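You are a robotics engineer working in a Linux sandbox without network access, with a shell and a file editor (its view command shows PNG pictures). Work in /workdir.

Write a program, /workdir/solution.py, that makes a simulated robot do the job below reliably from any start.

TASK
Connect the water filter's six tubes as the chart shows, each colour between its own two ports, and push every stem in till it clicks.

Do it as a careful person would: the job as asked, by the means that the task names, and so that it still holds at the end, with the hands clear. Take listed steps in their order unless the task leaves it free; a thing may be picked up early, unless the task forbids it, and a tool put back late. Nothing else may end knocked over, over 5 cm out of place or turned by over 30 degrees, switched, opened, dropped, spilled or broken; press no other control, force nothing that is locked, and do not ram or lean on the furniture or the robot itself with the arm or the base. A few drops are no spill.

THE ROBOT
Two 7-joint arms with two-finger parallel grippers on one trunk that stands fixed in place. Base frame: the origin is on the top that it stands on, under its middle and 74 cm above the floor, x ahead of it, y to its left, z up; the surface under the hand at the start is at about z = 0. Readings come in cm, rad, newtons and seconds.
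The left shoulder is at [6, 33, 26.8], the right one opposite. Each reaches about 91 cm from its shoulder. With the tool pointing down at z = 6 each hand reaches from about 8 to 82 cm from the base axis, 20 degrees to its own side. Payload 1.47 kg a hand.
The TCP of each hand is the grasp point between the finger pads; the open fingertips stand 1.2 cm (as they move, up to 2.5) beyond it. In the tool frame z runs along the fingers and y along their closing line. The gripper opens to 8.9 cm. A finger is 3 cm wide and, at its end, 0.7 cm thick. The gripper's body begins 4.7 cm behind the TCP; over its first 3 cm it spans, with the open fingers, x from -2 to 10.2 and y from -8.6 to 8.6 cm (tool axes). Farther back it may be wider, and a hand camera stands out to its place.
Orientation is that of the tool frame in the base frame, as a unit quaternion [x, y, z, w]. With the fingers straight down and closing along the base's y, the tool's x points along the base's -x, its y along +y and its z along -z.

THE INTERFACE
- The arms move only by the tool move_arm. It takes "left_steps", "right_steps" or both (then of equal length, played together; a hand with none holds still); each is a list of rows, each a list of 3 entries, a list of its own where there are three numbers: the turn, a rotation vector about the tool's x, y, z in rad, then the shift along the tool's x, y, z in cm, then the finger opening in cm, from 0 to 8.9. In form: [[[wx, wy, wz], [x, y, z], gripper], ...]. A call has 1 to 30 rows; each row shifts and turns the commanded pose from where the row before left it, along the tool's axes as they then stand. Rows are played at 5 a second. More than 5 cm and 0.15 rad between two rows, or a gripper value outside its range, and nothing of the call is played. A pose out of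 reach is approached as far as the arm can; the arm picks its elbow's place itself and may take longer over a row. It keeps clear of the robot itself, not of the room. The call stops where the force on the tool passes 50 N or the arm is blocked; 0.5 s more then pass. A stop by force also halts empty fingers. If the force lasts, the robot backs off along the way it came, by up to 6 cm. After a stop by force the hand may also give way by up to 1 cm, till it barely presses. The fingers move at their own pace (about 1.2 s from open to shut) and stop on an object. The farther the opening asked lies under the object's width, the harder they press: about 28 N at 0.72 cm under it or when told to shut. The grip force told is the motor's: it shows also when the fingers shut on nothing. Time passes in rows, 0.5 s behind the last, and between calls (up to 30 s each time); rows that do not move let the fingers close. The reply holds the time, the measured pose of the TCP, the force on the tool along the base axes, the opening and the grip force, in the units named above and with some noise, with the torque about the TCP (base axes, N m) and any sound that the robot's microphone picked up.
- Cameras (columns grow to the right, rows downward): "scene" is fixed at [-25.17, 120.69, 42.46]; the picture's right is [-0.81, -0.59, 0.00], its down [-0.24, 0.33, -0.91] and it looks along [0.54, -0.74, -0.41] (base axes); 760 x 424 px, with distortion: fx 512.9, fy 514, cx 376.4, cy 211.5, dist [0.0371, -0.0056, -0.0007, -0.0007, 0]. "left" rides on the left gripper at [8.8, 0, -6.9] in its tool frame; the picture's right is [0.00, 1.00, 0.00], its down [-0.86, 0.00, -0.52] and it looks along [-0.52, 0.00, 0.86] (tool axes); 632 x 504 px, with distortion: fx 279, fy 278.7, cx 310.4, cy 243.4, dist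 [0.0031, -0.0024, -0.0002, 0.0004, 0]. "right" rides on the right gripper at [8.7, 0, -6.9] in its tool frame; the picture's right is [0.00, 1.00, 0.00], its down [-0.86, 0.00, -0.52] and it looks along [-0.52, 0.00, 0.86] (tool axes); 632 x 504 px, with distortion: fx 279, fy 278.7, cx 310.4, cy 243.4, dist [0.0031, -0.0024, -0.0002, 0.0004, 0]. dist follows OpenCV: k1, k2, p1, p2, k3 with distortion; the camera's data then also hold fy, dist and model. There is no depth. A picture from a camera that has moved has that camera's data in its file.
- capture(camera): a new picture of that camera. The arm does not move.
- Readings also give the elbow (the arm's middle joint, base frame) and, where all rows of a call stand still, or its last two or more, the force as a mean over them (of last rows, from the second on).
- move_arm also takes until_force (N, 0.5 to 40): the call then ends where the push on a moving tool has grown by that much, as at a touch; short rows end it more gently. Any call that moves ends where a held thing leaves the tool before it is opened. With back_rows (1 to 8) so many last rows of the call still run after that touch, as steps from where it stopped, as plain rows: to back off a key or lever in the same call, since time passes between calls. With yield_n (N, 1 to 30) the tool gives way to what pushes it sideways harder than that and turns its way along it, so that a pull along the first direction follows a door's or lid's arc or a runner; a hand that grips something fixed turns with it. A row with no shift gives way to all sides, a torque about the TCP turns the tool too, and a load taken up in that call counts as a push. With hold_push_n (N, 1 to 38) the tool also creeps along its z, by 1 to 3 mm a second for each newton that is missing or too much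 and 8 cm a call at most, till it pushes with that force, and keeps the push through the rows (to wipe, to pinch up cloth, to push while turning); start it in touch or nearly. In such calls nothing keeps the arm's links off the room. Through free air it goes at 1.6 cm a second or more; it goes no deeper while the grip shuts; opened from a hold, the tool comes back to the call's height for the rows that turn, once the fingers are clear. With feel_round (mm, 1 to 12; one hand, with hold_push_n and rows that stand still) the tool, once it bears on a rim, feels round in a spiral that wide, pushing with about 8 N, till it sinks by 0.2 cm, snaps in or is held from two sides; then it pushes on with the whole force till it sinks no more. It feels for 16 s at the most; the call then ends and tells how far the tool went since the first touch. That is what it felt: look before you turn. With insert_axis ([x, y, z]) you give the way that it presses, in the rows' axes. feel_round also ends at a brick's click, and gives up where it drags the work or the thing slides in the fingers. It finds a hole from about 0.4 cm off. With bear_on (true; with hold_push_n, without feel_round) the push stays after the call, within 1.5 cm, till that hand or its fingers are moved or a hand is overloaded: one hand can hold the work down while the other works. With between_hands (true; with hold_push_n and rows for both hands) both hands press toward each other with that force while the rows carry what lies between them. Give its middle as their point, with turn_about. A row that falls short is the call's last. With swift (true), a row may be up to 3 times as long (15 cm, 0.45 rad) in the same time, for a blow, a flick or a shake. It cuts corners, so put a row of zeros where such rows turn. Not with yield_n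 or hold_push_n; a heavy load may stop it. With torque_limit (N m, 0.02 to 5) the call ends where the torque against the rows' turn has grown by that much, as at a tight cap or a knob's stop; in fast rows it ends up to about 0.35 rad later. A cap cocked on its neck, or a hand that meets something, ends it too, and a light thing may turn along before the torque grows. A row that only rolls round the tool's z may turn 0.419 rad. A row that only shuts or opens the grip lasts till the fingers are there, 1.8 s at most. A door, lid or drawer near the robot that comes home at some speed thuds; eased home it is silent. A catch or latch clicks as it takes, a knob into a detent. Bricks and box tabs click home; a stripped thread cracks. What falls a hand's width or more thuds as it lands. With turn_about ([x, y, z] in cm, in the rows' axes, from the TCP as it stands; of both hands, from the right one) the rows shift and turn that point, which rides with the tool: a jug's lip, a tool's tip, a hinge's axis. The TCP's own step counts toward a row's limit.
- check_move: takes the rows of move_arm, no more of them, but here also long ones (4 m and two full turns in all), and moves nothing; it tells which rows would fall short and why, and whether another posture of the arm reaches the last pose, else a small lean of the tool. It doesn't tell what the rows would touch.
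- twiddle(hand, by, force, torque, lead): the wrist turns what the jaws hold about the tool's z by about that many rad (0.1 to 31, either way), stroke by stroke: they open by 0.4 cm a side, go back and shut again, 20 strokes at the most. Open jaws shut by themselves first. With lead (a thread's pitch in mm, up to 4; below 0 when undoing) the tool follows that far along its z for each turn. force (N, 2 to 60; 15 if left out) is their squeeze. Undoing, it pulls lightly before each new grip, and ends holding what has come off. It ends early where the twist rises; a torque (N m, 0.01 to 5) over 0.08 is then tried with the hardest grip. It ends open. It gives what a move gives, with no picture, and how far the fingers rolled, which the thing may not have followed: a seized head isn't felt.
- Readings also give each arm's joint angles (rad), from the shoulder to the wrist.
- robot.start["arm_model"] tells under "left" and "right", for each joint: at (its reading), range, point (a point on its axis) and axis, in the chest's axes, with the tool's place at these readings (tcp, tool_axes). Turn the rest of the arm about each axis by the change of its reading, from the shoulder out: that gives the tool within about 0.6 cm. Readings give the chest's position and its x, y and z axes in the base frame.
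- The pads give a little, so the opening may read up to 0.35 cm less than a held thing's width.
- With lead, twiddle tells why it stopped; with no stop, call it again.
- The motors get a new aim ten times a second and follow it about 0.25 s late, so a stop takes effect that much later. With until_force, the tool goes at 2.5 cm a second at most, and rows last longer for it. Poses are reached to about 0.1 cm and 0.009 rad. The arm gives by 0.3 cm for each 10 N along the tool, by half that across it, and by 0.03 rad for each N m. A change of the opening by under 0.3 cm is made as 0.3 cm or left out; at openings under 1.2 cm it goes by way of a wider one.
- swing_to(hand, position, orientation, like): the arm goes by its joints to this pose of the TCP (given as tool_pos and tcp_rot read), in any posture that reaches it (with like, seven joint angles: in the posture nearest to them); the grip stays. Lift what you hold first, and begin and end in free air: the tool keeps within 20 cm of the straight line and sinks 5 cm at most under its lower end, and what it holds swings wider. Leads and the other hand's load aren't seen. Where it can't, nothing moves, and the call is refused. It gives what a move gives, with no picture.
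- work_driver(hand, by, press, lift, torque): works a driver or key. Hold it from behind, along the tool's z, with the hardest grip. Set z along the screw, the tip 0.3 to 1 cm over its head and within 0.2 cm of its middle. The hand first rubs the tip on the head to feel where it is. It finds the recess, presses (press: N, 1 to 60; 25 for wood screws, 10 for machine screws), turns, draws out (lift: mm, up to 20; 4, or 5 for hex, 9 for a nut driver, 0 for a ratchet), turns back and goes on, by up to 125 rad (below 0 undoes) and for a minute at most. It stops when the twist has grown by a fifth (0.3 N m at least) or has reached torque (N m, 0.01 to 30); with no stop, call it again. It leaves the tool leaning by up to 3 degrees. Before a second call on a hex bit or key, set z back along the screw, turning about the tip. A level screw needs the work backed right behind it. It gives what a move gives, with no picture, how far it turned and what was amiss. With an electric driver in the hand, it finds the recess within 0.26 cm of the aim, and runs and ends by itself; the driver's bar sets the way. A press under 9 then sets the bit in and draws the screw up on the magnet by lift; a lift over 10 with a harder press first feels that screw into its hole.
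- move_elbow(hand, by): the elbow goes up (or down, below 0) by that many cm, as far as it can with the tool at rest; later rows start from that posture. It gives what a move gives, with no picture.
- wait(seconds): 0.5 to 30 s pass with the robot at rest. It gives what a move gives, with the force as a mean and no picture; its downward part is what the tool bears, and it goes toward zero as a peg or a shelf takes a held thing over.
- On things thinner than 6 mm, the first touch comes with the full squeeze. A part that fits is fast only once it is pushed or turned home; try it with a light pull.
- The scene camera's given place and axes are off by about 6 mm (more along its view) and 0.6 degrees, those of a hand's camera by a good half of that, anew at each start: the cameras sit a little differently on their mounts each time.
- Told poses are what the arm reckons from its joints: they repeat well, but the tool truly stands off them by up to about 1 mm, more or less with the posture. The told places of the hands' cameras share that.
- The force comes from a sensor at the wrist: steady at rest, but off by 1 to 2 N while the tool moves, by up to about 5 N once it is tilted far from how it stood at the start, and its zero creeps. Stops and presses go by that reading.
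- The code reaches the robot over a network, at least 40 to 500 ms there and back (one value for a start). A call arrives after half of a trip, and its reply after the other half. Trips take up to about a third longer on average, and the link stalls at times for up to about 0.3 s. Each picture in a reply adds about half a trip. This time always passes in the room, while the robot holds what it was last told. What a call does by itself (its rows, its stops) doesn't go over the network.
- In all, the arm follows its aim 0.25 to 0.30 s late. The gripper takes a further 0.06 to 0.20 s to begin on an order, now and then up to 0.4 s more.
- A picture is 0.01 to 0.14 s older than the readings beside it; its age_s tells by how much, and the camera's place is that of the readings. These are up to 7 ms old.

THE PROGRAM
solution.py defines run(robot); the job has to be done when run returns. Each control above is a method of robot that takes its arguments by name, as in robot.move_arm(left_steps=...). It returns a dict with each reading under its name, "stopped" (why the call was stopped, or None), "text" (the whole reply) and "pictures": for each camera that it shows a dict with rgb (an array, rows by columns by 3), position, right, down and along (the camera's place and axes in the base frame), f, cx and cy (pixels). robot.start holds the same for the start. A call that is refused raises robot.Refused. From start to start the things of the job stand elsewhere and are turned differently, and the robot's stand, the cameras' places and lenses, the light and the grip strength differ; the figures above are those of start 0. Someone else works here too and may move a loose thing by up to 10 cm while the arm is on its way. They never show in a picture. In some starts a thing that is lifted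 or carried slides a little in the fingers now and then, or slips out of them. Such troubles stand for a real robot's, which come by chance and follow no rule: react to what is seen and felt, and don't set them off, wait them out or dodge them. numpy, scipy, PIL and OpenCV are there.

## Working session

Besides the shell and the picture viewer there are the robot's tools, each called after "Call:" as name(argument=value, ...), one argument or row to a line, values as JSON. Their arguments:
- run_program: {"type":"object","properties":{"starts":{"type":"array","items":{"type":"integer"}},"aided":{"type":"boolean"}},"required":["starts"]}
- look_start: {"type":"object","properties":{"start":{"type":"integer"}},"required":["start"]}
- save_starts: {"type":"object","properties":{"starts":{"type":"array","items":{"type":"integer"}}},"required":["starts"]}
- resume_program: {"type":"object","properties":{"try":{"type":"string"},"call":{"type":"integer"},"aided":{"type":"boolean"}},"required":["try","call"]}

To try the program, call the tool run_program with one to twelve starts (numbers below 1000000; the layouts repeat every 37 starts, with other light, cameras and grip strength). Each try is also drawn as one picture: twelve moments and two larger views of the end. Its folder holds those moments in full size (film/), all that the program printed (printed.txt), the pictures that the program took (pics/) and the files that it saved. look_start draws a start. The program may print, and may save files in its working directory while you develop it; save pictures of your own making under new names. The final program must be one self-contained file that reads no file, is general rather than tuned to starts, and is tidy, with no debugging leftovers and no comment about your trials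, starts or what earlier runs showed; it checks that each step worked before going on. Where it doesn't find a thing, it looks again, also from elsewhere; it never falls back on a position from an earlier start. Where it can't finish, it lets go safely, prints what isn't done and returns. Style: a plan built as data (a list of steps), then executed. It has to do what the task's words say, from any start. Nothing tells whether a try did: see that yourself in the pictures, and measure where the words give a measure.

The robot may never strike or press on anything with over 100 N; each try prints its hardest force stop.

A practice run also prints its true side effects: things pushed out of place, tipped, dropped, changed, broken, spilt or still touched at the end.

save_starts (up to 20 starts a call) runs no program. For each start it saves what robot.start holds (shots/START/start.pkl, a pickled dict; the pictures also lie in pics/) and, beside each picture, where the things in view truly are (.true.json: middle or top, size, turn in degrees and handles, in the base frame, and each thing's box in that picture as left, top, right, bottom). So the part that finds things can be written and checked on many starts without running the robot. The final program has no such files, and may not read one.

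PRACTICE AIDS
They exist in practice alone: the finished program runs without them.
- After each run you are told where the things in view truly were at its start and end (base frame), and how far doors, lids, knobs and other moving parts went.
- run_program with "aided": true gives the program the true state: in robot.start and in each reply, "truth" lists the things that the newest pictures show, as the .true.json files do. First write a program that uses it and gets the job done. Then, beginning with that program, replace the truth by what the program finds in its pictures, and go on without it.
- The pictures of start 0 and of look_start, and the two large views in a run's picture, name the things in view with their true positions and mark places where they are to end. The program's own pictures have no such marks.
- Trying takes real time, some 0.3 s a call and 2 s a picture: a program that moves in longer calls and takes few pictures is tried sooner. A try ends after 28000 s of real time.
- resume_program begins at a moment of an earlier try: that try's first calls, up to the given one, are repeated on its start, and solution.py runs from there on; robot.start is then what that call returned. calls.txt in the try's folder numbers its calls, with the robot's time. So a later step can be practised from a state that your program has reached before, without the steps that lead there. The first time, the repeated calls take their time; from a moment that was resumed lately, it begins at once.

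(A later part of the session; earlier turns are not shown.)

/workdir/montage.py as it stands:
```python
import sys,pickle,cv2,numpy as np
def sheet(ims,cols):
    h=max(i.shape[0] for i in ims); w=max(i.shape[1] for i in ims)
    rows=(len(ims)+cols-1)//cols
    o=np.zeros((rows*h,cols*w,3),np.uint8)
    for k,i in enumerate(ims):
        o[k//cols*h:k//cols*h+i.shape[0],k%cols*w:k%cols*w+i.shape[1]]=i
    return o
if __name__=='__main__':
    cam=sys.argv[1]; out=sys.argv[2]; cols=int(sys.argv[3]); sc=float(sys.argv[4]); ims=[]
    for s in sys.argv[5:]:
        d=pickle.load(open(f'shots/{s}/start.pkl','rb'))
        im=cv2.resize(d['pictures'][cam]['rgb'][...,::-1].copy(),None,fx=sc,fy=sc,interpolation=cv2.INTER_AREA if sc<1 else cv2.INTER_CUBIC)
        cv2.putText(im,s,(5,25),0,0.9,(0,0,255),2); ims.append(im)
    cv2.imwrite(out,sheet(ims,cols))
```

```bash
cd /workdir; cat src/j_grasp.py dev/aid.py dev/r4.py mk.sh
```

```text
# ---------------------------------------------------------------- choosing grasps and ways

SHUT, LOOSE, AJAR, WIDE = 1.4, 2.0, 2.6, 4.4  # the fingers' gap on a plug, to leave one, pass over one and see one
HOVER = 1.5                                   # the tip's height over a port before it is aimed
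STAND_OFF = 6                                 # from how far the hand takes its last look at a plug

# A way to take a plug and move it: the plug's poses from where it is on, with the postures for them.
Way = namedtuple("Way", "price hold plugs postures")


def hold_pose(lean, depth, jut):
    """A plug's pose in the tool frame, with its x toward the hand.

    The plug leans from the fingers' line toward the camera, its axis lies depth inside their
    outermost corner, and its sleeve juts out past their foremost one.
    """
    along = np.array([np.sin(lean), 0, np.cos(lean)])
    side = np.sign(lean) * np.array([np.cos(lean), 0, -np.sin(lean)])
    corners = np.array([[-FINGER_HALF, 0, FINGERTIP], [FINGER_HALF, 0, FINGERTIP]])
    tip = along * ((corners @ along).max() + jut + STEM) + side * ((corners @ side).min() + depth)
    return frame(tip, along, side)


# Holds with their prices: for a plug that lies on the table, for one in the air, and just to move one.
LOW_HOLDS = [(hold_pose(np.radians(lean), 0.6, jut), price + extra)
             for lean, price in ((27, 0), (34, 0.6)) for jut, extra in ((-0.2, 0), (0.15, 1.0))]
AIR_HOLDS = [(hold_pose(np.radians(lean), depth, jut), price + 1.5 * (jut - 0.2))
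             for lean, depth, price in ((32, 1.7, 0), (45, 1.6, 0), (60, 1.5, 0.3), (-50, 1.6, 0.3), (-62, 1.5, 0), (-75, 1.5, 0))
             for jut in (0.2, 0.7)] + [(hold, price + 1.5) for hold, price in LOW_HOLDS[2:]]
MOVING_HOLDS = [(hold_pose(np.radians(side * lean), depth, jut), price)
                for lean, depth, jut, price in ((90, 0.55, -0.1, 0), (65, 0.6, -1.2, 0.3), (115, 0.6, 1.0, 0.3), (90, 0.2, -0.1, 2))
                for side in (1, -1)]


def about_axis(plug, angles):
    """The plug's frame, turned about its own axis by each of the angles."""
    return plug @ pose(turns(UP, angles), np.zeros(3))


def over_port(port, sides, height):
    """Poses of a plug that points down at a port, with the hand on these sides of it."""
    return frame(port + UP * height, -UP, heading(sides))


def way_down(port, sides, aside):
    """Poses of a plug from high up to its seat; it starts tilted, so that its tube hangs away from the hand."""
    tilted = over_port(port + aside, sides, 27) @ pose(rotation([0, np.radians(40), 0]), np.zeros(3))
    return np.stack([tilted, over_port(port + 0.7 * aside, sides, 19), over_port(port + 0.3 * aside, sides, 9),
                     over_port(port, sides, HOVER), over_port(port, sides, -STEM)], 1)


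def backed_off(plugs, distance):
    """The plugs' frames, moved toward the side on which the hand is."""
    return shifted(plugs, distance * plugs[..., :3, 0])


def swung(v, a, b):
    """The vectors v, turned the shortest way that takes direction a to direction b."""
    middle = unit(a + b)
    v = v - 2 * a * (v * a).sum(-1, keepdims=True)
    return v - 2 * middle * (v * middle).sum(-1, keepdims=True)


def bend_over(starts, goals, outlet, length, lifts, long_way, steps=9):
    """Paths for the free plug of a tube that leaves the outlet upward, and the twist that each ends with."""
    t = np.linspace(0, 1, steps + 1)
    spin = Rot.from_matrix(goals[:, :3, :3] @ starts[:, :3, :3].transpose(0, 2, 1)).as_rotvec()
    spin = spin - 2 * np.pi * unit(spin) * long_way[:, None]
    R = rotation((spin[:, None] * t[:, None]).reshape(-1, 3)).reshape(len(starts), -1, 3, 3) @ starts[:, None, :3, :3]
    first, last = rear(starts) - outlet, rear(goals) - outlet

    def blend(a, b):
        return a[:, None] * (1 - t) + b[:, None] * t

    chord = length * np.sinc(angle_between(R[..., 2], UP) / (2 * np.pi))
    chord += blend(np.linalg.norm(first, axis=1) - chord[:, 0], np.linalg.norm(last, axis=1) - chord[:, -1])
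    chord = np.minimum(chord, np.maximum(chord[:, :1], length - 1.5))
    polar = blend(angle_between(first, UP), angle_between(last, UP))
    bump = np.sin(np.pi * t) ** 0.6
    polar = np.maximum(polar - lifts[:, None] * bump / chord, 0.4 * polar)
    early = first + 6 * R[:, steps // 3, :, 2]
    begin, end = np.arctan2(early[:, 1], early[:, 0]), np.arctan2(last[:, 1], last[:, 0])
    way = heading(blend(begin, begin + (end - begin + np.pi) % (2 * np.pi) - np.pi))
    ends = chord[..., None] * (np.sin(polar)[..., None] * way + np.cos(polar)[..., None] * UP)
    ends += (first - ends[:, 0])[:, None] * (1 - t)[:, None] ** 2
    at_outlet = swung(swung(R[..., 0], R[..., 2], unit(ends)), unit(ends), UP)
    twist = np.unwrap(np.arctan2(at_outlet[..., 1], at_outlet[..., 0]))
    return pose(R, outlet + ends + PLUG * R[..., 2]), twist[:, -1] - twist[:, 0]


def tightness(spare, wanted):
    """A price for having less room than wanted."""
    return np.where(spare < 0.03, np.inf, 4 * np.maximum(1 - spare / wanted, 0) ** 2)


SKY = np.concatenate([np.cos(rise) * heading(np.linspace(0, 2 * np.pi, n, endpoint=False)) + np.sin(rise) * UP
                      for rise, n in zip(np.radians([90, 76, 62, 47, 32, 16, 0]), (1, 8, 12, 16, 18, 20, 20))])


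class Chooser:
    """Picks where to look from, how to take a plug and how to bring it to its place."""

    def __init__(self, planner):
        self.planner, self.room = planner, planner.room
        self.failed = []

    def again(self, tools):
        """A price for poses of the hand like those that have failed."""
        return sum((4 * (np.linalg.norm(tools[:, :3, 3] - other[:3, 3], axis=1) < 2)
                    * (np.linalg.norm(tools[:, :3, :3] - other[:3, :3], axis=(1, 2)) < 0.5) for other in self.failed), 0)

    def grasp_prices(self, plugs, hold, colour):
        """Prices for taking the plug from the x side of each of these frames."""
        tools = np.stack([backed_off(plugs, d) for d in (0, 1.5, 4, STAND_OFF)], 1) @ np.linalg.inv(hold)
        spare = np.minimum(self.planner.hand_room(tools[:, :3], AJAR).min(1), self.planner.hand_room(tools[:, 3], WIDE))
        balls = hand_balls(AJAR)
        middles, others = place(tools, balls[:, :3]), self.room.others(colour)
        fingers = self.room.brushing(middles[..., :FINGER_BALLS, :], balls[:FINGER_BALLS, 3], others)
        body = self.room.brushing(middles[..., FINGER_BALLS:, :], balls[FINGER_BALLS:, 3], self.room.tubes.values())
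        return tightness(spare, 0.1) + 8 * fingers.max(1) ** 2 + 1.5 * body.max(1) + self.again(tools[:, 0])

    def seat_prices(self, port, sides, hold, colour, toward):
        """Prices for pushing the plug home with the hand on these sides, its tube bending toward a direction."""
        plugs = np.stack([over_port(self.room.ports[port], sides, h) for h in (-STEM, HOVER)], 1)
        tools = np.concatenate([plugs, backed_off(plugs[:, 1:], 2.5)], 1) @ np.linalg.inv(hold)
        spare = np.minimum(self.planner.hand_room(tools[:, :2], SHUT).min(1), self.planner.hand_room(tools, LOOSE).min(1))
        brushing = self.planner.hand_brushing(tools, AJAR, self.room.others(colour)).max(1)
        facing = heading(sides) @ unit(toward)
        price = tightness(spare, 0.4) + 1.2 * brushing + self.again(tools[:, 0])
        return price + 0.5 * (1 + facing) + 6 * np.maximum(facing, 0) ** 2

    def pick_up(self, colour, plugs, hold, near):
        """The best way to take one of these loose plugs in this hold, or None."""
        rolls = np.radians([0, -7, 7, -14, 14, -30, 30])
        frames = np.concatenate([about_axis(frame(p[:3, 3], p[:3, 2], UP + 1e-3), rolls) for p in plugs])
        prices = self.grasp_prices(frames, hold, colour) + 8 * (1 - np.cos(np.tile(rolls, len(plugs))))
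        paths = np.stack([backed_off(frames, STAND_OFF), frames, shifted(frames, UP * 12)], 1)
        for price, k, postures in self.planner.ranked(paths @ np.linalg.inv(hold), prices, near, lead=1):
            return Way(price, hold, paths[k], postures)

    def bring_in(self, colour, port, toward, hold, near):
        """The best way down to a port for the plug of a loose tube, or None."""
        sides, point = np.radians(np.arange(0, 360, 15)), self.room.ports[port]
        outward = unit((point - self.planner.kinematics.points[0]) * [1, 1, 0])
        paths = np.concatenate([way_down(point, sides, aside * outward) for aside in (0, 12, -10)])
        tools = paths @ np.linalg.inv(hold)
        prices = (self.seat_prices(port, sides, hold, colour, toward) + np.array([[0], [0.3], [0.6]])).ravel()
        prices += tightness(self.planner.hand_room(tools[:, :3], SHUT).min(1), 2)
        prices += 0.5 * self.planner.hand_brushing(tools[:, :3], SHUT, self.room.others(colour)).max(1)
        for price, k, postures in self.planner.ranked(tools, prices, near, lead=4, batch=12):
            return Way(price, hold, paths[k], postures)

    def first_end(self, colour, plugs, port, toward, near):
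        """The best ways to pick a loose tube up and to bring it in to its port, or None."""
        found = []
        for hold, price in LOW_HOLDS:
            taking = self.pick_up(colour, plugs, hold, near)
            bringing = taking and self.bring_in(colour, port, toward, hold, near)
            if bringing:
                found.append((taking._replace(price=taking.price + price), bringing))
        return min(found, key=lambda ways: ways[0].price + ways[1].price, default=None)

    def any_grasp(self, colour, plugs, near):
        """The best way to take a loose tube just to move it, or None."""
        found = [(self.pick_up(colour, plugs, hold, near), price) for hold, price in MOVING_HOLDS]
        return min((way._replace(price=way.price + price) for way, price in found if way),
                   key=lambda way: way.price, default=None)

    def lay_down(self, colour, hold, now, near):
        """The best way to lay the held tube down beside the board, or None."""
        length = LENGTHS[colour] + 2 * PLUG
        spots = [(x + way * length / 2, side * y, way) for x in (-8, -2, 4) for side in (-1, 1)
                 for y in (32, 34.5, 37) for way in (-1, 1)]
        plugs = self.room.board @ np.array([frame([x, y, 1], [way, 0, 0], UP) for x, y, way in spots])
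        lines = plugs[:, None, :3, 3] - plugs[:, None, :3, 2] * np.linspace(0, length, 30)[:, None]
        prices = self.grasp_prices(plugs, LOW_HOLDS[0][0], colour) + self.grasp_prices(plugs, hold, colour)
        prices += self.room.brushing(lines, 2.0, self.room.others(colour))
        prices += 0.05 * np.linalg.norm(plugs[:, :3, 3] - now[:3, 3], axis=1) + angle_between(plugs[:, :3, 2], now[:3, 2])
        paths = np.stack([shifted(plugs, height * UP - 0.45 * height * plugs[:, :3, 2]) for height in (26, 16, 7, 0)], 1)
        for price, k, postures in self.planner.ranked(paths @ np.linalg.inv(hold), prices, near, lead=3, batch=12):
            return Way(price, hold, paths[k], postures)

    def second_end(self, colour, plug, port, first_port, near):
        """The best way to take the free plug and bend it over to its port, or None."""
        angles = np.radians(np.arange(0, 360, 15))
        frames = about_axis(frame(plug[:3, 3], plug[:3, 2], UP + 1e-3), angles)
        outlet, goals = self.room.outlet(first_port), over_port(self.room.ports[port], angles, HOVER)
        toward = self.room.ports[first_port] - self.room.ports[port]
        options = []
        for number, (hold, price) in enumerate(AIR_HOLDS):
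            taking = self.reachable(frames @ np.linalg.inv(hold), self.grasp_prices(frames, hold, colour), near)
            seating = taking and self.reachable(goals @ np.linalg.inv(hold),
                                                self.seat_prices(port, angles, hold, colour, toward), near)
            options += [(price + a + b + 0.04 * lift, number, i, j, lift, long_way)
                        for i, a in taking for j, b in seating for lift in (1.5, 6, 12) for long_way in (0, 1)]
        if not options:
            return None
        options = np.array(sorted(options)[:6000])
        prices, (numbers, i, j) = options[:, 0], options[:, 1:4].T.astype(int)
        paths, twist = bend_over(frames[i], goals[j], outlet, LENGTHS[colour], options[:, 4], options[:, 5])
        sweep = len(paths[0]) * Rot.from_matrix(paths[:, 1, :3, :3] @ paths[:, 0, :3, :3].transpose(0, 2, 1)).magnitude()
        prices = prices + 0.3 * twist ** 2 + 0.3 * sweep + np.where((np.abs(twist) > 3.7) | (sweep > 4.3), np.inf, 0)
        some = np.argsort(prices)[:900]
        paths, prices, numbers = paths[some], prices[some], numbers[some]
        paths = np.concatenate([backed_off(paths[:, :1], STAND_OFF), paths, shifted(paths[:, -1:], -UP * (HOVER + STEM))], 1)
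        tools = paths @ np.linalg.inv([hold for hold, _ in AIR_HOLDS])[numbers, None]
        between, others = tools[:, 2:-2], self.room.others(colour)
        body = paths[:, 2:-2, None, :3, 3] - paths[:, 2:-2, None, :3, 2] * np.array([0.3, 2.3, 4])[:, None]
        prices = prices + tightness(self.planner.hand_room(between, SHUT).min(1), 1.5)
        prices += tightness(self.room.distance(body).min((1, 2)) - 0.4, 1.0)
        prices += 0.6 * self.planner.hand_brushing(between, SHUT, others).max(1)
        prices += 4 * self.room.brushing(body, 0.7, others).max(1)
        for price, k, postures in self.planner.ranked(tools, prices, near, lead=len(tools[0]) - 1):
            note("    twist", twist[some][k], "sweep", sweep[some][k], "lift", options[some][k, 4])
            return Way(price, AIR_HOLDS[numbers[k]][0], paths[k], postures)

    def reachable(self, tools, prices, near):
        """Numbers and prices of the tool poses that the arm can take up."""
        some = np.flatnonzero(prices < min(prices.min() + 8, 30))
        if len(some) == 0:
            return []
        strain = self.planner.postures(tools[some, None], near)[1]
        return [(k, prices[k] + 0.3 * s) for k, s in zip(some, strain) if np.isfinite(s)]

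    def viewpoints(self, arm, points, distance, wanted, earlier):
        """Poses and postures that show the points, best first: from about one of the wanted directions,
        and from another than the earlier views."""
        target = (points.min(0) + points.max(0)) / 2
        ways = np.r_[wanted, SKY]
        prices = 6 * angle_between(ways[:, None], wanted).min(1) ** 2
        for view in earlier:
            prices += 15 * np.maximum(0.6 - angle_between(ways, view.eye - target), 0)
        some = np.argsort(prices)[:40]
        eyes, prices = target + distance * np.r_[ways[some], 1.2 * ways[some]], np.r_[prices[some], prices[some] + 0.8]
        sights = points[:, None] + (eyes[:, None, None] - points[:, None]) * np.linspace(0.1, 0.9, 9)[:, None]
        prices += 8 * np.mean(self.room.distance(sights).min(2) < 0.2, 1)
        first, second = across(unit(target - eyes))
        roll = np.radians(np.arange(0, 360, 30))[:, None, None]
        tools = arm.viewpoint(eyes, target, np.cos(roll) * first + np.sin(roll) * second).reshape(-1, 4, 4)
        pixels, _ = arm.view.project(place(arm.view.tool @ np.linalg.inv(tools), points))
        prices = np.tile(prices, len(roll)) + 20 * np.mean(~arm.view.shows(pixels, margin=12), 1)
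        prices += 0.6 * Rot.from_matrix(tools[:, :3, :3] @ arm.pose[:3, :3].T).magnitude()
        some = np.argsort(prices)[:400]
        tools, prices, sights = tools[some], prices[some], sights[some % len(eyes)]
        prices += tightness(self.planner.hand_room(tools, arm.opening) - 1.5, 2)
        prices += 6 * self.planner.hand_brushing(tools, arm.opening + 3, self.room.tubes.values())
        found = [(price + 20 * self.planner.arm_hides(postures[0], sights[k]), k, postures[0]) for price, k, postures
                 in islice(self.planner.ranked(tools[:, None], prices, arm.joints, batch=24), 24)]
        return [(tools[k], q) for _, k, q in sorted(found, key=lambda entry: entry[:2])]

import pickle, time, traceback, os, copy
np.set_printoptions(precision=2, suppress=True, linewidth=220)
def az(v): return int(round(np.degrees(np.arctan2(v[1], v[0]))))
def show(a):
    if isinstance(a, np.ndarray) and a.shape == (4, 4):
        return '<%s z az%d pol%d x az%d>' % (np.round(a[:3, 3], 2), az(a[:3, 2]), np.degrees(angle_between(a[:3, 2], UP)), az(a[:3, 0]))
    if isinstance(a, (float, np.floating)): return '%.2f' % a
    return str(a)
NOTES = []
def note(*a):
    NOTES.append(' '.join(show(x) for x in a))
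    if __name__ in ('__main__', 'lib'): print(NOTES[-1])
class Spy:
    def __init__(s, robot, first=0):
        s.robot, s.start, s.Refused, s.n, s.log, s.truth = robot, robot.start, robot.Refused, first, [], {}
        s.known = {}; s.tag = ''; s.take(robot.start)
    def take(s, r):
        new = {}
        for t in r.get('truth') or []: new.setdefault(t['name'], []).append(t)
        s.truth = new
        for k, v in new.items():
            if len(v) == 2: s.known[k] = v; s.known[k.replace('stem plug', 'tube')] = new.get(k.replace('stem plug', 'tube'))
    def __getattr__(s, name):
        def call(**k):
            s.n += 1
            try: r = getattr(s.robot, name)(**k)
            except s.Refused as e:
                note('REFUSED', s.n, name, e); raise
            s.take(r); s.log.append((s.n, name, dict(k, tag=s.tag), {a: b for a, b in r.items() if a != 'pictures'}, {c: {a: b for a, b in p.items() if a != 'rgb'} for c, p in (r.get('pictures') or {}).items()}))
            if r.get('stopped') and 'until_force' not in k: note('STOPPED', s.n, name, r['stopped'])
            if r.get('heard'): note('HEARD', s.n, r['heard'])
            return r
        return call
def true_plugs(truth, colour):
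    out = []
    if colour + ' tube' not in truth: return out
    ends = np.array(truth[colour + ' tube'][0]['corners'])
    for p in truth.get(colour + ' stem plug', []):
        c = np.array(p['centre']); e = ends[np.argmin(np.abs(np.linalg.norm(ends - c, axis=1) - 2))]; d = unit(c - e)
        t, y = np.radians(p['tilt']), np.radians(p['yaw'] - 90)
        cands = [np.sin(t) * heading(np.array(y)) * a + np.cos(t) * UP * b for a in (1, -1) for b in (1, -1)]
        best = min(cands, key=lambda v: angle_between(v, d))
        if angle_between(best, d) < np.radians(5): d = best
        out.append(frame(c + 2.2 * d, d, across(d)[0]))
    return out
class Aided(Job):
    def tagged(name):
        def f(s, *a, **k):
            old = s.arm.robot.tag; s.arm.robot.tag = name + ' ' + ' '.join(x for x in a if isinstance(x, str)); c0 = s.arm.reply['clock']
            try: return getattr(Job, name)(s, *a, **k)
            finally: s.arm.robot.tag = old; note('    [%s %.0f-%.0f]' % (name, c0, s.arm.reply['clock']))
        return f
    find_loose, find_free, look_across, take, insert = map(tagged, ('find_loose', 'find_free', 'look_across', 'take', 'insert'))
    def watch(s, picture=True):
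        if picture: s.arm.robot.capture(camera='left')
        P = true_plugs(s.arm.robot.truth, s.held); t = 'w %.2f' % s.arm.width
        if not P: return t
        want = s.arm.pose @ s.hold; p = min(P, key=lambda p: np.linalg.norm(p[:3, 3] - want[:3, 3]))
        return '  TRUE in hand tip %s ang %s %s' % ((p[:3, 3] - want[:3, 3]) @ want[:3, :3], np.degrees(p[:3, 2] @ want[:3, :2]), t)
class Pk(pickle.Pickler):
    def persistent_id(s, o): return o.__name__ if isinstance(o, type) and globals().get(o.__name__) is o and o.__module__ == Job.__module__ else None
class Upk(pickle.Unpickler):
    def persistent_load(s, n): return globals()[n]
def start_number(robot):
    return next((n for n, f in pickle.load(open('/workdir/dev/fs.pkl', 'rb')).items() if f == list(robot.start['right_tool_pos']) + list(robot.start['left_tool_pos'])), -1)
def execute(robot, plan, cls, state=None, tries=3, rounds=1):
    spy = Spy(robot); t0 = time.time(); troubles = []
    if state:
        job, spy.n, spy.known = Upk(open(state, 'rb')).load(); job.arm.robot = spy; job.__class__ = cls
    else: job = cls(spy)
    def save():
        job.arm.robot = None; reply = job.arm.reply; job.arm.reply = {a: b for a, b in reply.items() if a != 'pictures'}
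        v = job.arm.view
        if v is not None: job.arm.view = w = copy.copy(v); w.rgb = w.tone = None; w.maps = {}
        Pk(open('state%d.pkl' % spy.n, 'wb')).dump((job, spy.n, spy.known)); job.arm.robot = spy; job.arm.view = v
        pickle.dump(spy.log, open('log.pkl', 'wb')); open('notes.txt', 'w').write('\n'.join(NOTES) + '\n')
    try:
        for step, *args in plan + [p for p in plan if p[0] == 'plug_in'] * (rounds - 1):
            if step == 'plug_in' and args[1] in job.room.filled: continue
            for k in range(tries):
                note('==', step, *args, 'at call', spy.n, 'clock', job.arm.reply['clock'], 'real', time.time() - t0)
                try: getattr(job, step)(*args); save(); break
                except Trouble as e:
                    note('TROUBLE', spy.n, e); troubles.append('%s: %s' % ('/'.join(args[:2]), e)); job.recover(); save()
        print('filled', len(job.room.filled), 'clock', job.arm.reply['clock'], troubles)
    except Exception:
        note(traceback.format_exc()); print(step, args, traceback.format_exc().strip().split('\n')[-1], troubles)
    finally:
        pickle.dump(spy.log, open('log.pkl', 'wb')); open('notes.txt', 'w').write('\n'.join(NOTES) + '\n')
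def run(robot):
    execute(robot, make_plan(), Aided, tries=2)
#!/bin/bash
cd /workdir; cat src/[a-y]_*.py dev/aid.py "$@" > solution.py; python3 -c "import ast;ast.parse(open('/workdir/solution.py').read())"
```

```bash
cd /workdir; cat lib.py vis.py sh.py; cat mock.py
```

```text
import glob,pickle,sys,time,os
for _f in sorted(glob.glob('/workdir/src/[a-y]_*.py')): exec(compile(open(_f).read(),_f,'exec'))
np.set_printoptions(precision=2,suppress=True,linewidth=200)
from montage import sheet
def tool_of(r): return pose(Rot.from_quat(r['left_tcp_rot']).as_matrix(), r['left_tool_pos'])
def survey(run):
    s=int(run.split('start')[1]); st=pickle.load(open(f'/workdir/shots/{s}/start.pkl','rb'))
    mount=np.linalg.inv(tool_of(st))@camera_pose(st['pictures']['left'])
    V=[];truth=[]
    for name,k,r in pickle.load(open(f'/workdir/runs/{run}/log.pkl','rb')):
        if name!='capture': last=r
        else: V.append(View(r['pictures']['left'],last['left_width'],mount,np.eye(4))); truth.append(r['truth']); V[-1].pic=r['pictures']['left']
    return V,mount,truth
exec(open('/workdir/dev/aid.py').read().split('class Spy')[0])
def az(v): return int(round(np.degrees(np.arctan2(v[1],v[0]))))
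def lean(h): return int(round(np.degrees(np.arctan2(h[0,2],h[2,2]))))
_src=open('/workdir/dev/aid.py').read(); exec(_src[_src.index('class Spy'):])
def state(path): return Upk(open(path,'rb')).load()[0]
def log(run): return pickle.load(open(f'/workdir/runs/{run}/log.pkl','rb'))
def pictures_of(run):
    L=log(run); fs=sorted(glob.glob(f'/workdir/runs/{run}/pics/*_left.png'),key=lambda f:int(os.path.basename(f).split('_')[0]))
    caps=[e for e in L if e[1]=='capture']; fs=fs[-len(caps):]; out={}
    for e,f in zip(caps,fs): out[e[0]]=dict(e[4]['left'],rgb=cv2.imread(f)[...,::-1].copy(),file=f)
    return L,out
def views_of(run):
    L,P=pictures_of(run); S=sorted(glob.glob(f'/workdir/runs/{run}/state*.pkl'),key=lambda f:int(f.split('state')[-1][:-4])); job=state(S[-1]); V=[]
    for n,name,k,rep,_ in L:
        if name!='capture': last=rep; continue
        v=View(P[n],last['left_width'],job.arm.mount,job.arm.correction,getattr(job.arm,'white',None) if hasattr(job.arm,'white') else white_of(View(P[min(P)],0,job.arm.mount,job.arm.correction,1),job.room.board)); v.tag=k['tag']; v.n=n; v.file=P[n]['file']; v.truth={}; v.reply=last
        for t in rep.get('truth') or []: v.truth.setdefault(t['name'],[]).append(t)
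        V.append(v)
    return job,V
class Replay:
    class Refused(Exception): pass
    def __init__(s,run,first=0):
        s.L,s.P=pictures_of(run); s.L={e[0]:e for e in s.L}; s.n=first; s.start=pickle.load(open('/workdir/shots/%d/start.pkl'%(int(run.split('start')[1])%37),'rb'))
    def __getattr__(s,name):
        def call(**k):
            s.n+=1; s.asked=(name,k)
            if s.n not in s.L: raise s.Refused('not in log')
            e=s.L[s.n]; assert e[1]==name,(s.n,e[1],name)
            return dict(e[3],pictures={'left':s.P[s.n]} if s.n in s.P else {})
        return call
from lib import *
def draw(v,plugs=(),lines=(),scale=1):
    im=np.clip(v.rgb,0,255)[...,::-1].astype(np.uint8).copy(); im=cv2.resize(im,None,fx=scale,fy=scale,interpolation=cv2.INTER_CUBIC)
    for l in lines:
        for p in v.project(l)[0]: cv2.circle(im,tuple(np.round((p+.5)*scale-.5).astype(int)),1,(255,0,255),-1)
    for p in plugs:
        a,b=np.round((v.project(np.array([p[:3,3],rear(p)]))[0]+.5)*scale-.5).astype(int); cv2.line(im,tuple(a),tuple(b),(255,255,0),1); cv2.circle(im,tuple(a),2,(0,0,255),-1)
    return im
def err(p,P):
    if not P: return 'no truth'
    t=min(P,key=lambda t:np.linalg.norm(t[:3,3]-p[:3,3])); return 'd %s ang %.1f'%((p[:3,3]-t[:3,3]),np.degrees(angle_between(p[:3,2],t[:3,2])))
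if __name__=='__main__':
  ims=[]
  for r in ['015_start4','015_start13','015_start2','015_start5']:
    job,V=views_of(r); A=[v for v in V if v.tag.startswith('after')]; _,c,*port=A[0].tag.split(); port=' '.join(port)
    t0=time.time(); lines,seen=trace(A,c,job.room,job.room.outlet(port),UP,LENGTHS[c]+1.6); t1=time.time()
    p,s,l,sn=plug_at_end(A,c,lines,seen); print(r,c,'%.2f %.2f'%(s,sn),err(p,true_plugs(A[-1].truth,c)),'%.2f %.2f'%(t1-t0,time.time()-t1))
    ims+=[draw(v,[p],[l])[:340] for v in A]
    C=[v for v in V if v.tag.startswith('close') and v.n>A[0].n]
    for k in (2,3):
        q,s=fit_plug(lambda *a:plug_score(C[:k],c,*a),p,(.4,.4,.4),0.12); print('   close',k,'%.2f'%s,err(q,true_plugs(C[k-1].truth,c)),show(q))
  cv2.imwrite('v/a.png',sheet(ims,3))
#!/usr/bin/env python3
# sh.py out cols scale files... (file[:x0,y0,x1,y1])
import sys,cv2,os
from montage import sheet
out,cols,sc=sys.argv[1],int(sys.argv[2]),float(sys.argv[3]); ims=[]
for f in sys.argv[4:]:
    f,*c=f.split(':'); im=cv2.imread(f)
    if c: x0,y0,x1,y1=map(int,c[0].split(',')); im=im[y0:y1,x0:x1]
    im=cv2.resize(im,None,fx=sc,fy=sc,interpolation=cv2.INTER_AREA if sc<1 else cv2.INTER_CUBIC)
    cv2.putText(im,os.path.basename(f)[:-4],(3,14),0,0.5,(0,0,255),1); ims.append(im)
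cv2.imwrite(out,sheet(ims,cols))
from lib import *
import json
class Mock:
    class Refused(Exception): pass
    def __init__(s,n):
        s.start=pickle.load(open(f'/workdir/shots/{n}/start.pkl','rb')); s.K=Kinematics(s.start); s.T=tool_of(s.start); s.q=np.array(s.start['left_joint angles']); s.w=8.9; s.clock=0
        s.mount=np.linalg.inv(s.T)@camera_pose(s.start['pictures']['left']); th={}
        for c in ('right','scene','left'):
            for t in json.load(open(glob.glob(f'/workdir/shots/{n}/pics/*{c}.true.json')[0]))['things']:
                if 'corners' in t: th[t['name'].split()[0]]=np.array(t['corners'])
        s.plugs={}
        for c,k in th.items():
            a=k[0]; b=k[np.argmax(np.linalg.norm(k-a,axis=1))]; d=unit(b-a); a[2]=b[2]=0.7; d=unit(b-a); s.plugs[c]=[frame(a-4.2*d,-d,UP),frame(b+4.2*d,d,UP)]
        s.held=None; s.job=None
    def truth(s):
        out=[]
        for c,P in s.plugs.items():
            out.append(dict(name=c+' tube',corners=[p[:3,3]-4.2*p[:3,2] for p in P]))
            for p in P: out.append(dict(name=c+' stem plug',centre=p[:3,3]-2.2*p[:3,2],yaw=np.degrees(np.arctan2(p[1,2],p[0,2]))+90,tilt=np.degrees(angle_between(p[:3,2],UP))))
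        return out
    def reply(s,**k):
        if s.held: c,i,H=s.held; s.plugs[c][i]=s.T@H
        r=dict(s.start); r.update({'left_tool_pos':s.T[:3,3],'left_tcp_rot':Rot.from_matrix(s.T[:3,:3]).as_quat(),'left_joint angles':s.q,'left_width':s.w,'stopped':None,'text':'','clock':s.clock,'truth':s.truth()}); r.pop('pictures'); r.update(k); return r
    def move_arm(s,left_steps=(),right_steps=(),**k):
        s.clock+=0.2*len(left_steps)+0.8; heard=None
        for w,d,g in left_steps:
            assert np.linalg.norm(d)<=5 and np.linalg.norm(w)<=.15
            s.T=s.T@pose(rotation(w),d); q,ok=s.K.solve(s.T[None],s.q[None],8,0.05); s.q=q[0]
            if g==0 and s.w>1.5:
                s.w=0
                for c,P in s.plugs.items():
                    for i,p in enumerate(P):
                        if np.linalg.norm(p[:3,3]-3*p[:3,2]-(s.T@[0,0,2,1])[:3])<2: s.held=(c,i,np.linalg.inv(s.T)@p); s.w=1.39
            elif g>0:
                s.w=g
                if s.held:
                    c,i,H=s.held; s.held=None; p=s.plugs[c][i]; o=s.plugs[c][1-i]
                    if p[2,3]<2: s.plugs[c][i]=p=shifted(p,UP*(.7-p[2,3])); s.plugs[c][1-i]=frame(p[:3,3]-p[:3,2]*(LENGTHS[c]+8.4),-p[:3,2],UP)
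                    if o[2,3]<3 and p[2,3]>4:
                        b=rear(p); away=-unit(p[:3,0]*[1,1,0]); d=unit(0.8*away-0.6*UP)
                        s.plugs[c][1-i]=frame(b+UP*22.4,UP,away) if LENGTHS[c]<20 else frame(b+away*(LENGTHS[c]-2)+UP*(26-LENGTHS[c]+.5),d,UP)
        if s.held and 4<(s.T@s.held[2])[2,3]<4.75: heard='snap'
        return s.reply(heard=heard)
    def swing_to(s,hand,position,orientation,like):
        s.clock+=0.9+1.1*np.abs(np.array(like)-s.q).max(); s.T=pose(Rot.from_quat(orientation).as_matrix(),position); s.q=np.array(like); return s.reply()
    def wait(s,seconds): s.clock+=seconds+.3; return s.reply()
    def capture(s,camera):
        p=dict(s.start['pictures']['left']); C=s.T@s.mount; p.update(position=C[:3,3],right=C[:3,0],down=C[:3,1],along=C[:3,2]); return dict(pictures={camera:p},truth=s.truth())
def find_board(v): return np.array([31.2,48,0,0.])
def calibrate(V,r): return board_pose(*r),np.eye(4)
import lib; lib.find_board=find_board; lib.calibrate=calibrate; lib.find_chart=lambda v,b: chart_pose(*np.array([46,47,0.]))
M=None
def m_tube(views,c,room):
    P=M.plugs[c]
    if min(views[0].shows(views[0].project(p[:3,3])[0]) for p in P)==0: return None
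    P=[room.settled(p) for p in P]
    return P,resampled(np.array([P[0][:3,3],rear(P[0]),rear(P[1]),P[1][:3,3]]),0.5)
def m_end(views,c,lines,seen):
    o=lines; p=max(M.plugs[c],key=lambda p:np.linalg.norm(p[:3,3]-o)); return p,.6,np.r_[arch(o,UP,rear(p),p[:3,2],LENGTHS[c]),np.linspace(rear(p),p[:3,3],5)],.6
lib.find_tube=m_tube; lib.trace=lambda v,c,r,s,w,l:(s,None); lib.plug_at_end=m_end; lib.fit_plug=lambda v,c,p,*a,**k:(p,.6); lib.white_of=lambda *a:1
lib.shown_by=lambda v,c,p:.6*v.shows(v.project(p[:3,3]-2*p[:3,2])[0]); lib.fit_held=lambda v,c,h:(h,.6)
if __name__=='__main__':
    exec(open('/workdir/'+sys.argv[1]).read(),lib.__dict__); os.makedirs('/tmp/m%d'%os.getpid(),exist_ok=True); os.chdir('/tmp/m%d'%os.getpid())
    for n in sys.argv[2:]:
        n,*bx=n.split(':'); bx=float(bx[0]) if bx else 31.2
        lib.find_board=lambda v:np.array([bx,48,0,0.]); lib.find_chart=lambda v,b: chart_pose(*np.array([bx+15,47,0.]))
        print('#####',n); M=Mock(int(n)); lib.run(M)
    os.system('rm -r /tmp/m%d'%os.getpid())
```

```bash
cd /workdir; grep -v "^  push\|HEARD\|candidate" runs/016_start0/notes.txt | cut -c1-230 | head -150
```

```text
== make_room at call 0 clock 0.00 real 0.01
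== survey at call 2 clock 5.50 real 8.75
== plug_in green membrane in carbon out at call 23 clock 39.50 real 92.25
  loose green <[17.5  83.96  0.77] z az-176 pol89 x az4> <[43.32 85.32  0.69] z az4 pol90 x az-86>
    [find_loose 40-71]
first green membrane in 3.03 6.76 <[0.91 0.   5.01] z az0 pol34 x az0> <[43.32 85.32  0.69] z az4 pol90 x az14> <[22.5  44.24  4.78] z az-180 pol180 x az120> [-1.24  0.71  0.01  1.85  1.52  0.86 -2.41] [-1.12 -0.43 -0.06  2.91  0.
  last look <[43.31 85.28  0.74] z az4 pol88 x az-179> 0.65 [np.float64(0.7163365425503984), np.float64(0.7170324234329926)] moved [ 0.05  0.04 -0.01]
  TRUE in hand tip [-0.05 -0.04 -0.05] ang [-1.28 -0.31] w 1.39
    [take 71-87]
  held 0.61 [-0.    0.13  0.12] [-0.03  0.31]   TRUE in hand tip [0.14 0.03 0.14] ang [ 1.11 -0.23] w 1.39
  probe [0. 0. 0.] -> [ 0.06  0.01 -0.31] [ 0.   0.3 -0.4]
  TRUE in hand tip [-0.   -0.09 -0.55] ang [ 1.09 -0.32] w 1.39
    [insert 99-129]
== plug_in green carbon out membrane in at call 73 clock 128.70 real 350.27
  free green <[22.12 46.29 30.27] z az100 pol8 x az90> 0.69 0.77 [0.72 0.73]
    [find_free 129-138]
    twist -0.18 sweep 3.32 lift 1.50
second green carbon out 2.06 <[-3.13  0.    3.26] z az180 pol62 x az-180> <[22.12 46.29 30.27] z az100 pol8 x az-49> <[22.5  53.04  4.78] z az-86 pol180 x az60> [ 0.37  0.29 -0.07  2.48 -0.73  2.21 -0.36] [ 1.11 -1.14 -1.89  1.96 
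  across <[22.24 46.33 30.32] z az75 pol10 x az-49> 0.72 drift 0.00
    [look_across 138-147]
REFUSED 87 swing_to it found no way there; nothing moved
  last look <[22.2  46.27 30.39] z az96 pol7 x az-49> 0.58 [np.float64(0.7552938184567861)] moved [ 0.03 -0.07  0.06]
  TRUE in hand tip [-0.06 -0.14 -0.09] ang [-1.56 -3.73] w 1.39
    [take 147-161]
  held 0.62 [ 0.01  0.01 -0.4 ] [0.26 1.21]   TRUE in hand tip [ 0.04 -0.03 -0.06] ang [ 0.03 -0.01] w 1.39
  probe [0. 0. 0.] -> [ 0.01 -0.08 -0.43] [ 0.   0.3 -0.4]
  TRUE in hand tip [ 0.11  0.01 -0.07] ang [ 0.32 -0.02] w 1.39
    [insert 172-198]
== plug_in white polisher out faucet at call 121 clock 197.70 real 549.02
  loose white <[ 7.68 18.66  0.69] z az168 pol94 x az168> <[36.97 13.14  0.96] z az-10 pol88 x az-100>
    [find_loose 198-206]
first white polisher out 0.39 0.25 <[0.29 0.   4.69] z az0 pol26 x az0> <[ 7.68 18.66  0.69] z az168 pol94 x az167> <[39.69 35.42  4.78] z az-180 pol180 x az60> [ 2.45 -0.83 -1.99  2.63 -0.33  1.21 -2.34] [ 1.41 -0.79 -1.65  2.35 
  last look <[ 7.85 18.5   0.99] z az170 pol90 x az107> 0.69 [np.float64(0.667747286205389), np.float64(0.7164401713074471)] moved [ 0.3  -0.13 -0.19]
w 1.39
    [take 206-220]
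REFUSED 138 swing_to it found no way there; nothing moved
  held 0.37 [0.   0.29 0.53] [-0.01  6.61] w 1.39
  probe [0. 0. 0.] -> [ 0.12 -0.07 -0.74] [0.4 0.2 0. ]
    [insert 236-261]
TROUBLE 157 the stem did not click
lay 3.73 <[13.67 11.04  1.13] z az180 pol90 x az0> [ 2.47 -1.01 -2.06  2.4  -0.22  1.2  -2.21]
== plug_in white polisher out faucet at call 165 clock 278.90 real 830.09
  loose white <[15.24 11.05  0.84] z az-176 pol90 x az-176> <[44.99 12.79  0.87] z az4 pol91 x az-86>
    [find_loose 279-287]
first white polisher out 0.91 0.66 <[0.72 0.   4.72] z az0 pol34 x az0> <[15.24 11.05  0.84] z az-176 pol90 x az170> <[39.69 35.42  4.78] z az-180 pol180 x az90> [ 2.47 -0.93 -2.01  2.43 -0.26  1.15 -2.21] [ 1.13 -0.75 -1.6   2.54
  last look <[15.31 11.    0.95] z az-176 pol89 x az8> 0.70 [np.float64(0.6771107699189868), np.float64(0.7153671840015723)] moved [ 0.11 -0.06 -0.06]
w 1.39
    [take 287-301]
REFUSED 182 swing_to it found no way there; nothing moved
  held 0.31 [ 0.    0.21 -0.03] [0.02 6.12] w 1.39
  probe [0. 0. 0.] -> [ 0.06  0.09 -0.19] [0.7 0.2 0.5]
w 1.39
    [insert 317-350]
== plug_in white faucet polisher out at call 208 clock 349.80 real 1078.91
  free white <[38.37 38.83 32.28] z az118 pol29 x az88> 0.49 0.61 [0.64 0.5 ]
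    [find_free 350-360]
    twist 0.63 sweep 3.35 lift 1.50
second white faucet 2.35 <[-3.13  0.    3.26] z az180 pol62 x az-180> <[38.37 38.83 32.28] z az118 pol29 x az-62> <[27.08 27.53  4.78] z az-22 pol180 x az-90> [ 0.05  0.41  0.47  1.88 -0.87  2.33 -0.49] [-0.85 -0.66  1.84  2.57 -0
  across <[39.12 39.9  32.16] z az101 pol29 x az-62> 0.38 drift 0.10
  across <[39.25 40.26 31.97] z az100 pol30 x az-62> 0.37 drift 0.05
    [look_across 360-372]
  last look <[39.34 40.53 31.86] z az94 pol38 x az-60> 0.10 [np.float64(0.4053556858276835)] moved [-0.21  0.2   0.07]
    [take 372-381]
TROUBLE 229 the plug is not where it was
== plug_in white faucet polisher out at call 230 clock 383.90 real 1166.26
  free white <[36.71 41.5  34.35] z az-77 pol4 x az90> 0.44 0.62 [0.48 0.52]
    [find_free 384-394]
    twist 1.16 sweep 3.51 lift 1.50
second white faucet 2.95 <[-3.13  0.    3.26] z az180 pol62 x az-180> <[36.71 41.5  34.35] z az-77 pol4 x az-93> <[27.08 27.53  4.78] z az179 pol180 x az-90> [-1.49 -0.61  2.07  2.56 -1.1   1.8  -0.55] [-0.85 -0.66  1.84  2.57 -0.
  across <[37.46 41.43 35.3 ] z az-64 pol7 x az-93> 0.06 drift 0.24
    [look_across 394-403]
TROUBLE 243 the plug is not where it was
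== plug_in blue membrane pure polisher in at call 245 clock 407.20 real 1221.62
  loose blue <[22.75 18.48  0.9 ] z az-177 pol87 x az3> <[56.53 19.73  0.81] z az3 pol88 x az-87>
    [find_loose 407-417]
move blue 0.63 <[-1.58  0.    3.27] z az180 pol65 x az-180> <[22.75 18.48  0.9 ] z az-177 pol87 x az4> [-1.16 -0.24  1.66  2.67  0.56  0.98  0.06]
  last look <[22.73 18.47  0.94] z az-177 pol87 x az4> 0.69 [np.float64(0.7477065680586562), np.float64(0.7498666780943775)] moved [ 0.04 -0.01  0.02]
  TRUE in hand tip [-0.18  0.05 -0.21] ang [-2.65  0.72] w 1.39
    [take 417-432]
lay 0.86 <[17.67 11.04  1.13] z az180 pol90 x az0> [ 0.24 -0.02  0.55  2.71  0.44  0.82  0.42]
  loose blue <[17.74 11.04  0.86] z az-180 pol88 x az0> <[51.49 10.35  0.84] z az-1 pol88 x az-91>
    [find_loose 445-456]
first blue membrane pure 1.02 0.51 <[0.72 0.   4.72] z az0 pol34 x az0> <[17.74 11.04  0.86] z az-180 pol88 x az2> <[39.69 42.12  4.78] z az-180 pol180 x az60> [ 2.51 -1.08 -2.    2.27 -0.37  1.32 -2.15] [-0.66  0.26  0.18  2.16  
  last look <[17.81 11.01  0.87] z az180 pol87 x az2> 0.74 [np.float64(0.7248350372728037), np.float64(0.7273906063364477)] moved [ 0.01 -0.03 -0.07]
  TRUE in hand tip [-0.19  0.01 -0.1 ] ang [-2.  1.] w 1.39
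    [take 456-469]
  held 0.60 [-0.    0.17 -0.02] [-0.05  1.04]   TRUE in hand tip [-0.1  -0.02  0.03] ang [-2.02 -0.06] w 1.39
  probe [0. 0. 0.] -> [ 0.01  0.01 -0.13] [-0.2  0.3  0.4]
  probe [-0.08 -0.12  0.01] -> [-0.04 -0.08 -0.16] [-0.3  0.3  0.5]
  probe [-0.12 -0.16 -0.01] -> [-0.13 -0.12 -0.14] [-0.1  0.3  0.4]
  probe [ 0.04 -0.2  -0.01] -> [ 0.   -0.16 -0.15] [-0.2  0.4  0.4]
  probe [ 0.16  0.28 -0.13] -> [ 0.23  0.26 -0.16] [-0.2  0.3  0.1]
  probe [-0.2  -0.4  -0.13] -> [-0.22 -0.4  -0.14] [-0.1  0.2  0.3]
  probe [-0.04  0.32 -0.13] -> [-0.08  0.4  -0.14] [-0.1  0.3  0.2]
  probe [ 0.28 -0.04 -0.13] -> [ 0.24 -0.05 -0.62] [-0.4  0.   0.5]
  TRUE in hand tip [-0.09 -0.14  0.03] ang [-0.68  0.01] w 1.39
    [insert 481-540]
== plug_in blue polisher in membrane pure at call 321 clock 539.60 real 1644.32
  free blue <[36.81 18.47  6.79] z az-96 pol128 x az174> 0.39 0.59 [0.25 0.71]
  free blue <[36.68 18.72  7.52] z az-98 pol122 x az172> 0.48 0.61 [0.25 0.7  0.78]
    [find_free 540-562]
    twist -1.75 sweep 1.19 lift 1.50
second blue polisher in 3.13 <[-3.57  0.    3.5 ] z az180 pol62 x az-180> <[36.68 18.72  7.52] z az-98 pol122 x az-36> <[22.49 35.44  4.78] z az-131 pol180 x az-75> [-0.27  0.33  0.55  2.07 -0.    1.45  2.16] [-0.82 -0.46  1.62  2
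  across <[36.76 18.7   7.63] z az-97 pol127 x az-38> 0.71 drift 0.00
    [look_across 562-571]
  last look <[36.8  18.7   7.54] z az-96 pol124 x az-36> 0.68 [np.float64(0.7525851798756998)] moved [-0.03 -0.08  0.04]
  TRUE in hand tip [-0.18  0.01 -0.01] ang [-3.64  0.99] w 1.36
    [take 571-581]
  held 0.56 [ 0.01  0.23 -0.25] [0.21 5.28]   TRUE in hand tip [ 0.03 -0.02 -0.05] ang [-0.84 -0.35] w 1.36
  probe [0. 0. 0.] -> [ 0.13 -0.05 -0.75] [-0.3 -0.5 -0.7]
  TRUE in hand tip [-0.02 -0.02  0.02] ang [-1.08 -0.26] w 1.36
    [insert 590-614]
== plug_in yellow carbon in sediment out at call 370 clock 613.50 real 1863.83
  loose yellow <[44.31  7.1   0.79] z az1 pol88 x az-179> <[18.44  7.04  0.79] z az-180 pol88 x az90>
    [find_loose 614-623]
move yellow 1.53 <[-3.6   0.    0.86] z az180 pol115 x az0> <[18.44  7.04  0.79] z az-180 pol88 x az3> [ 1.3  -0.1  -0.18  2.87 -1.15  0.43  2.2 ]
  last look <[18.41  7.04  0.72] z az-179 pol89 x az6> 0.67 [np.float64(0.6725199183031004), np.float64(0.6739751432014971)] moved [-0.08 -0.    0.02]
  TRUE in hand tip [-0.11  0.11 -0.19] ang [-0.63  0.83] w 1.39
    [take 623-633]
lay 1.44 <[21.67 11.04  1.13] z az180 pol90 x az0> [ 1.23 -0.19 -0.32  2.94 -1.35  0.41  2.18]
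  loose yellow <[21.7  11.1   0.88] z az180 pol87 x az0> <[47.46 10.73  0.85] z az0 pol89 x az-90>
    [find_loose 646-656]
first yellow carbon in 1.39 0.21 <[0.72 0.   4.72] z az0 pol34 x az0> <[21.7  11.1   0.88] z az180 pol87 x az1> <[39.7  53.02  4.78] z az-180 pol180 x az-60> [ 2.53 -1.17 -1.99  2.12 -0.42  1.44 -2.14] [ 0.03  0.12 -0.24  2.37 -0.
  last look <[21.76 11.06  0.83] z az180 pol87 x az1> 0.69 [np.float64(0.6611620190800452), np.float64(0.6787581866493031)] moved [-0.05 -0.04 -0.06]
  TRUE in hand tip [-0.16  0.02 -0.06] ang [-2.15 -0.36] w 1.39
    [take 656-668]
  held 0.60 [-0.    0.09 -0.01] [-0.   -0.32]   TRUE in hand tip [-0.15 -0.03  0.05] ang [-2.03  0.  ] w 1.39
  probe [ 0.  0. -0.] -> [ 0.02 -0.01 -0.17] [-0.3 -0.8  0.5]
  probe [-0.08  0.12 -0.02] -> [-0.03  0.09 -0.14] [-0.1 -0.4  0.7]
  probe [ 0.04 -0.12 -0.02] -> [ 0.07 -0.18 -0.58] [ 0.1 -0.1  0.4]
  TRUE in hand tip [-0.06 -0.09 -0.48] ang [1.21 0.34] w 1.39
    [insert 679-719]
== plug_in yellow sediment out carbon in at call 434 clock 718.90 real 2161.95
  free yellow <[41.04 51.44 30.19] z az-58 pol8 x az90> 0.59 0.72 [0.63 0.67]
    [find_free 719-730]
    twist 0.49 sweep 3.37 lift 6.00
second yellow sediment out 3.09 <[-3.13  0.    3.26] z az180 pol62 x az-180> <[41.04 51.44 30.19] z az-58 pol8 x az167> <[39.71 60.52  4.78] z az77 pol180 x az165> [-1.25  0.15  0.01  2.74  1.71  1.92  0.16] [-1.18  0.2   0.04  2.
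  across <[41.08 51.48 30.29] z az-26 pol4 x az167> 0.58 drift 0.00
    [look_across 730-740]
REFUSED 449 swing_to it found no way there; nothing moved
  last look <[41.06 51.48 30.38] z az-62 pol7 x az167> 0.51 [np.float64(0.6441712390099255)] moved [ 0.04 -0.01  0.09]
  TRUE in hand tip [-0.09 -0.03 -0.13] ang [-0.04  0.85] w 1.36
    [take 740-752]
  held 0.40 [ 0.    0.33 -0.04] [0.02 6.33]   TRUE in hand tip [-1.26 -1.52 -1.44] ang [-32.7  -41.15] w 1.39
  probe [0. 0. 0.] -> [ 0.47 -1.26 -0.13] [ 0.2 -6.2  4.6]
  probe [ 0.    0.   -0.09] -> [ 0.4  -1.23 -0.14] [ 0.3 -6.6  4.6]
  probe [ 0.24 -0.24 -0.12] -> [ 0.53 -1.18 -0.14] [ 0.1 -6.3  4.1]
  probe [ 0.28 -0.24 -0.13] -> [ 0.55 -1.16 -0.15] [ 0.  -6.1  4.2]
  probe [ 0.32 -0.28 -0.14] -> [ 0.65 -1.14 -0.16] [ 0.  -6.3  4.2]
  probe [ 0.32 -0.28 -0.14] -> [ 0.63 -1.14 -0.13] [-0.1 -5.8  4.1]
```

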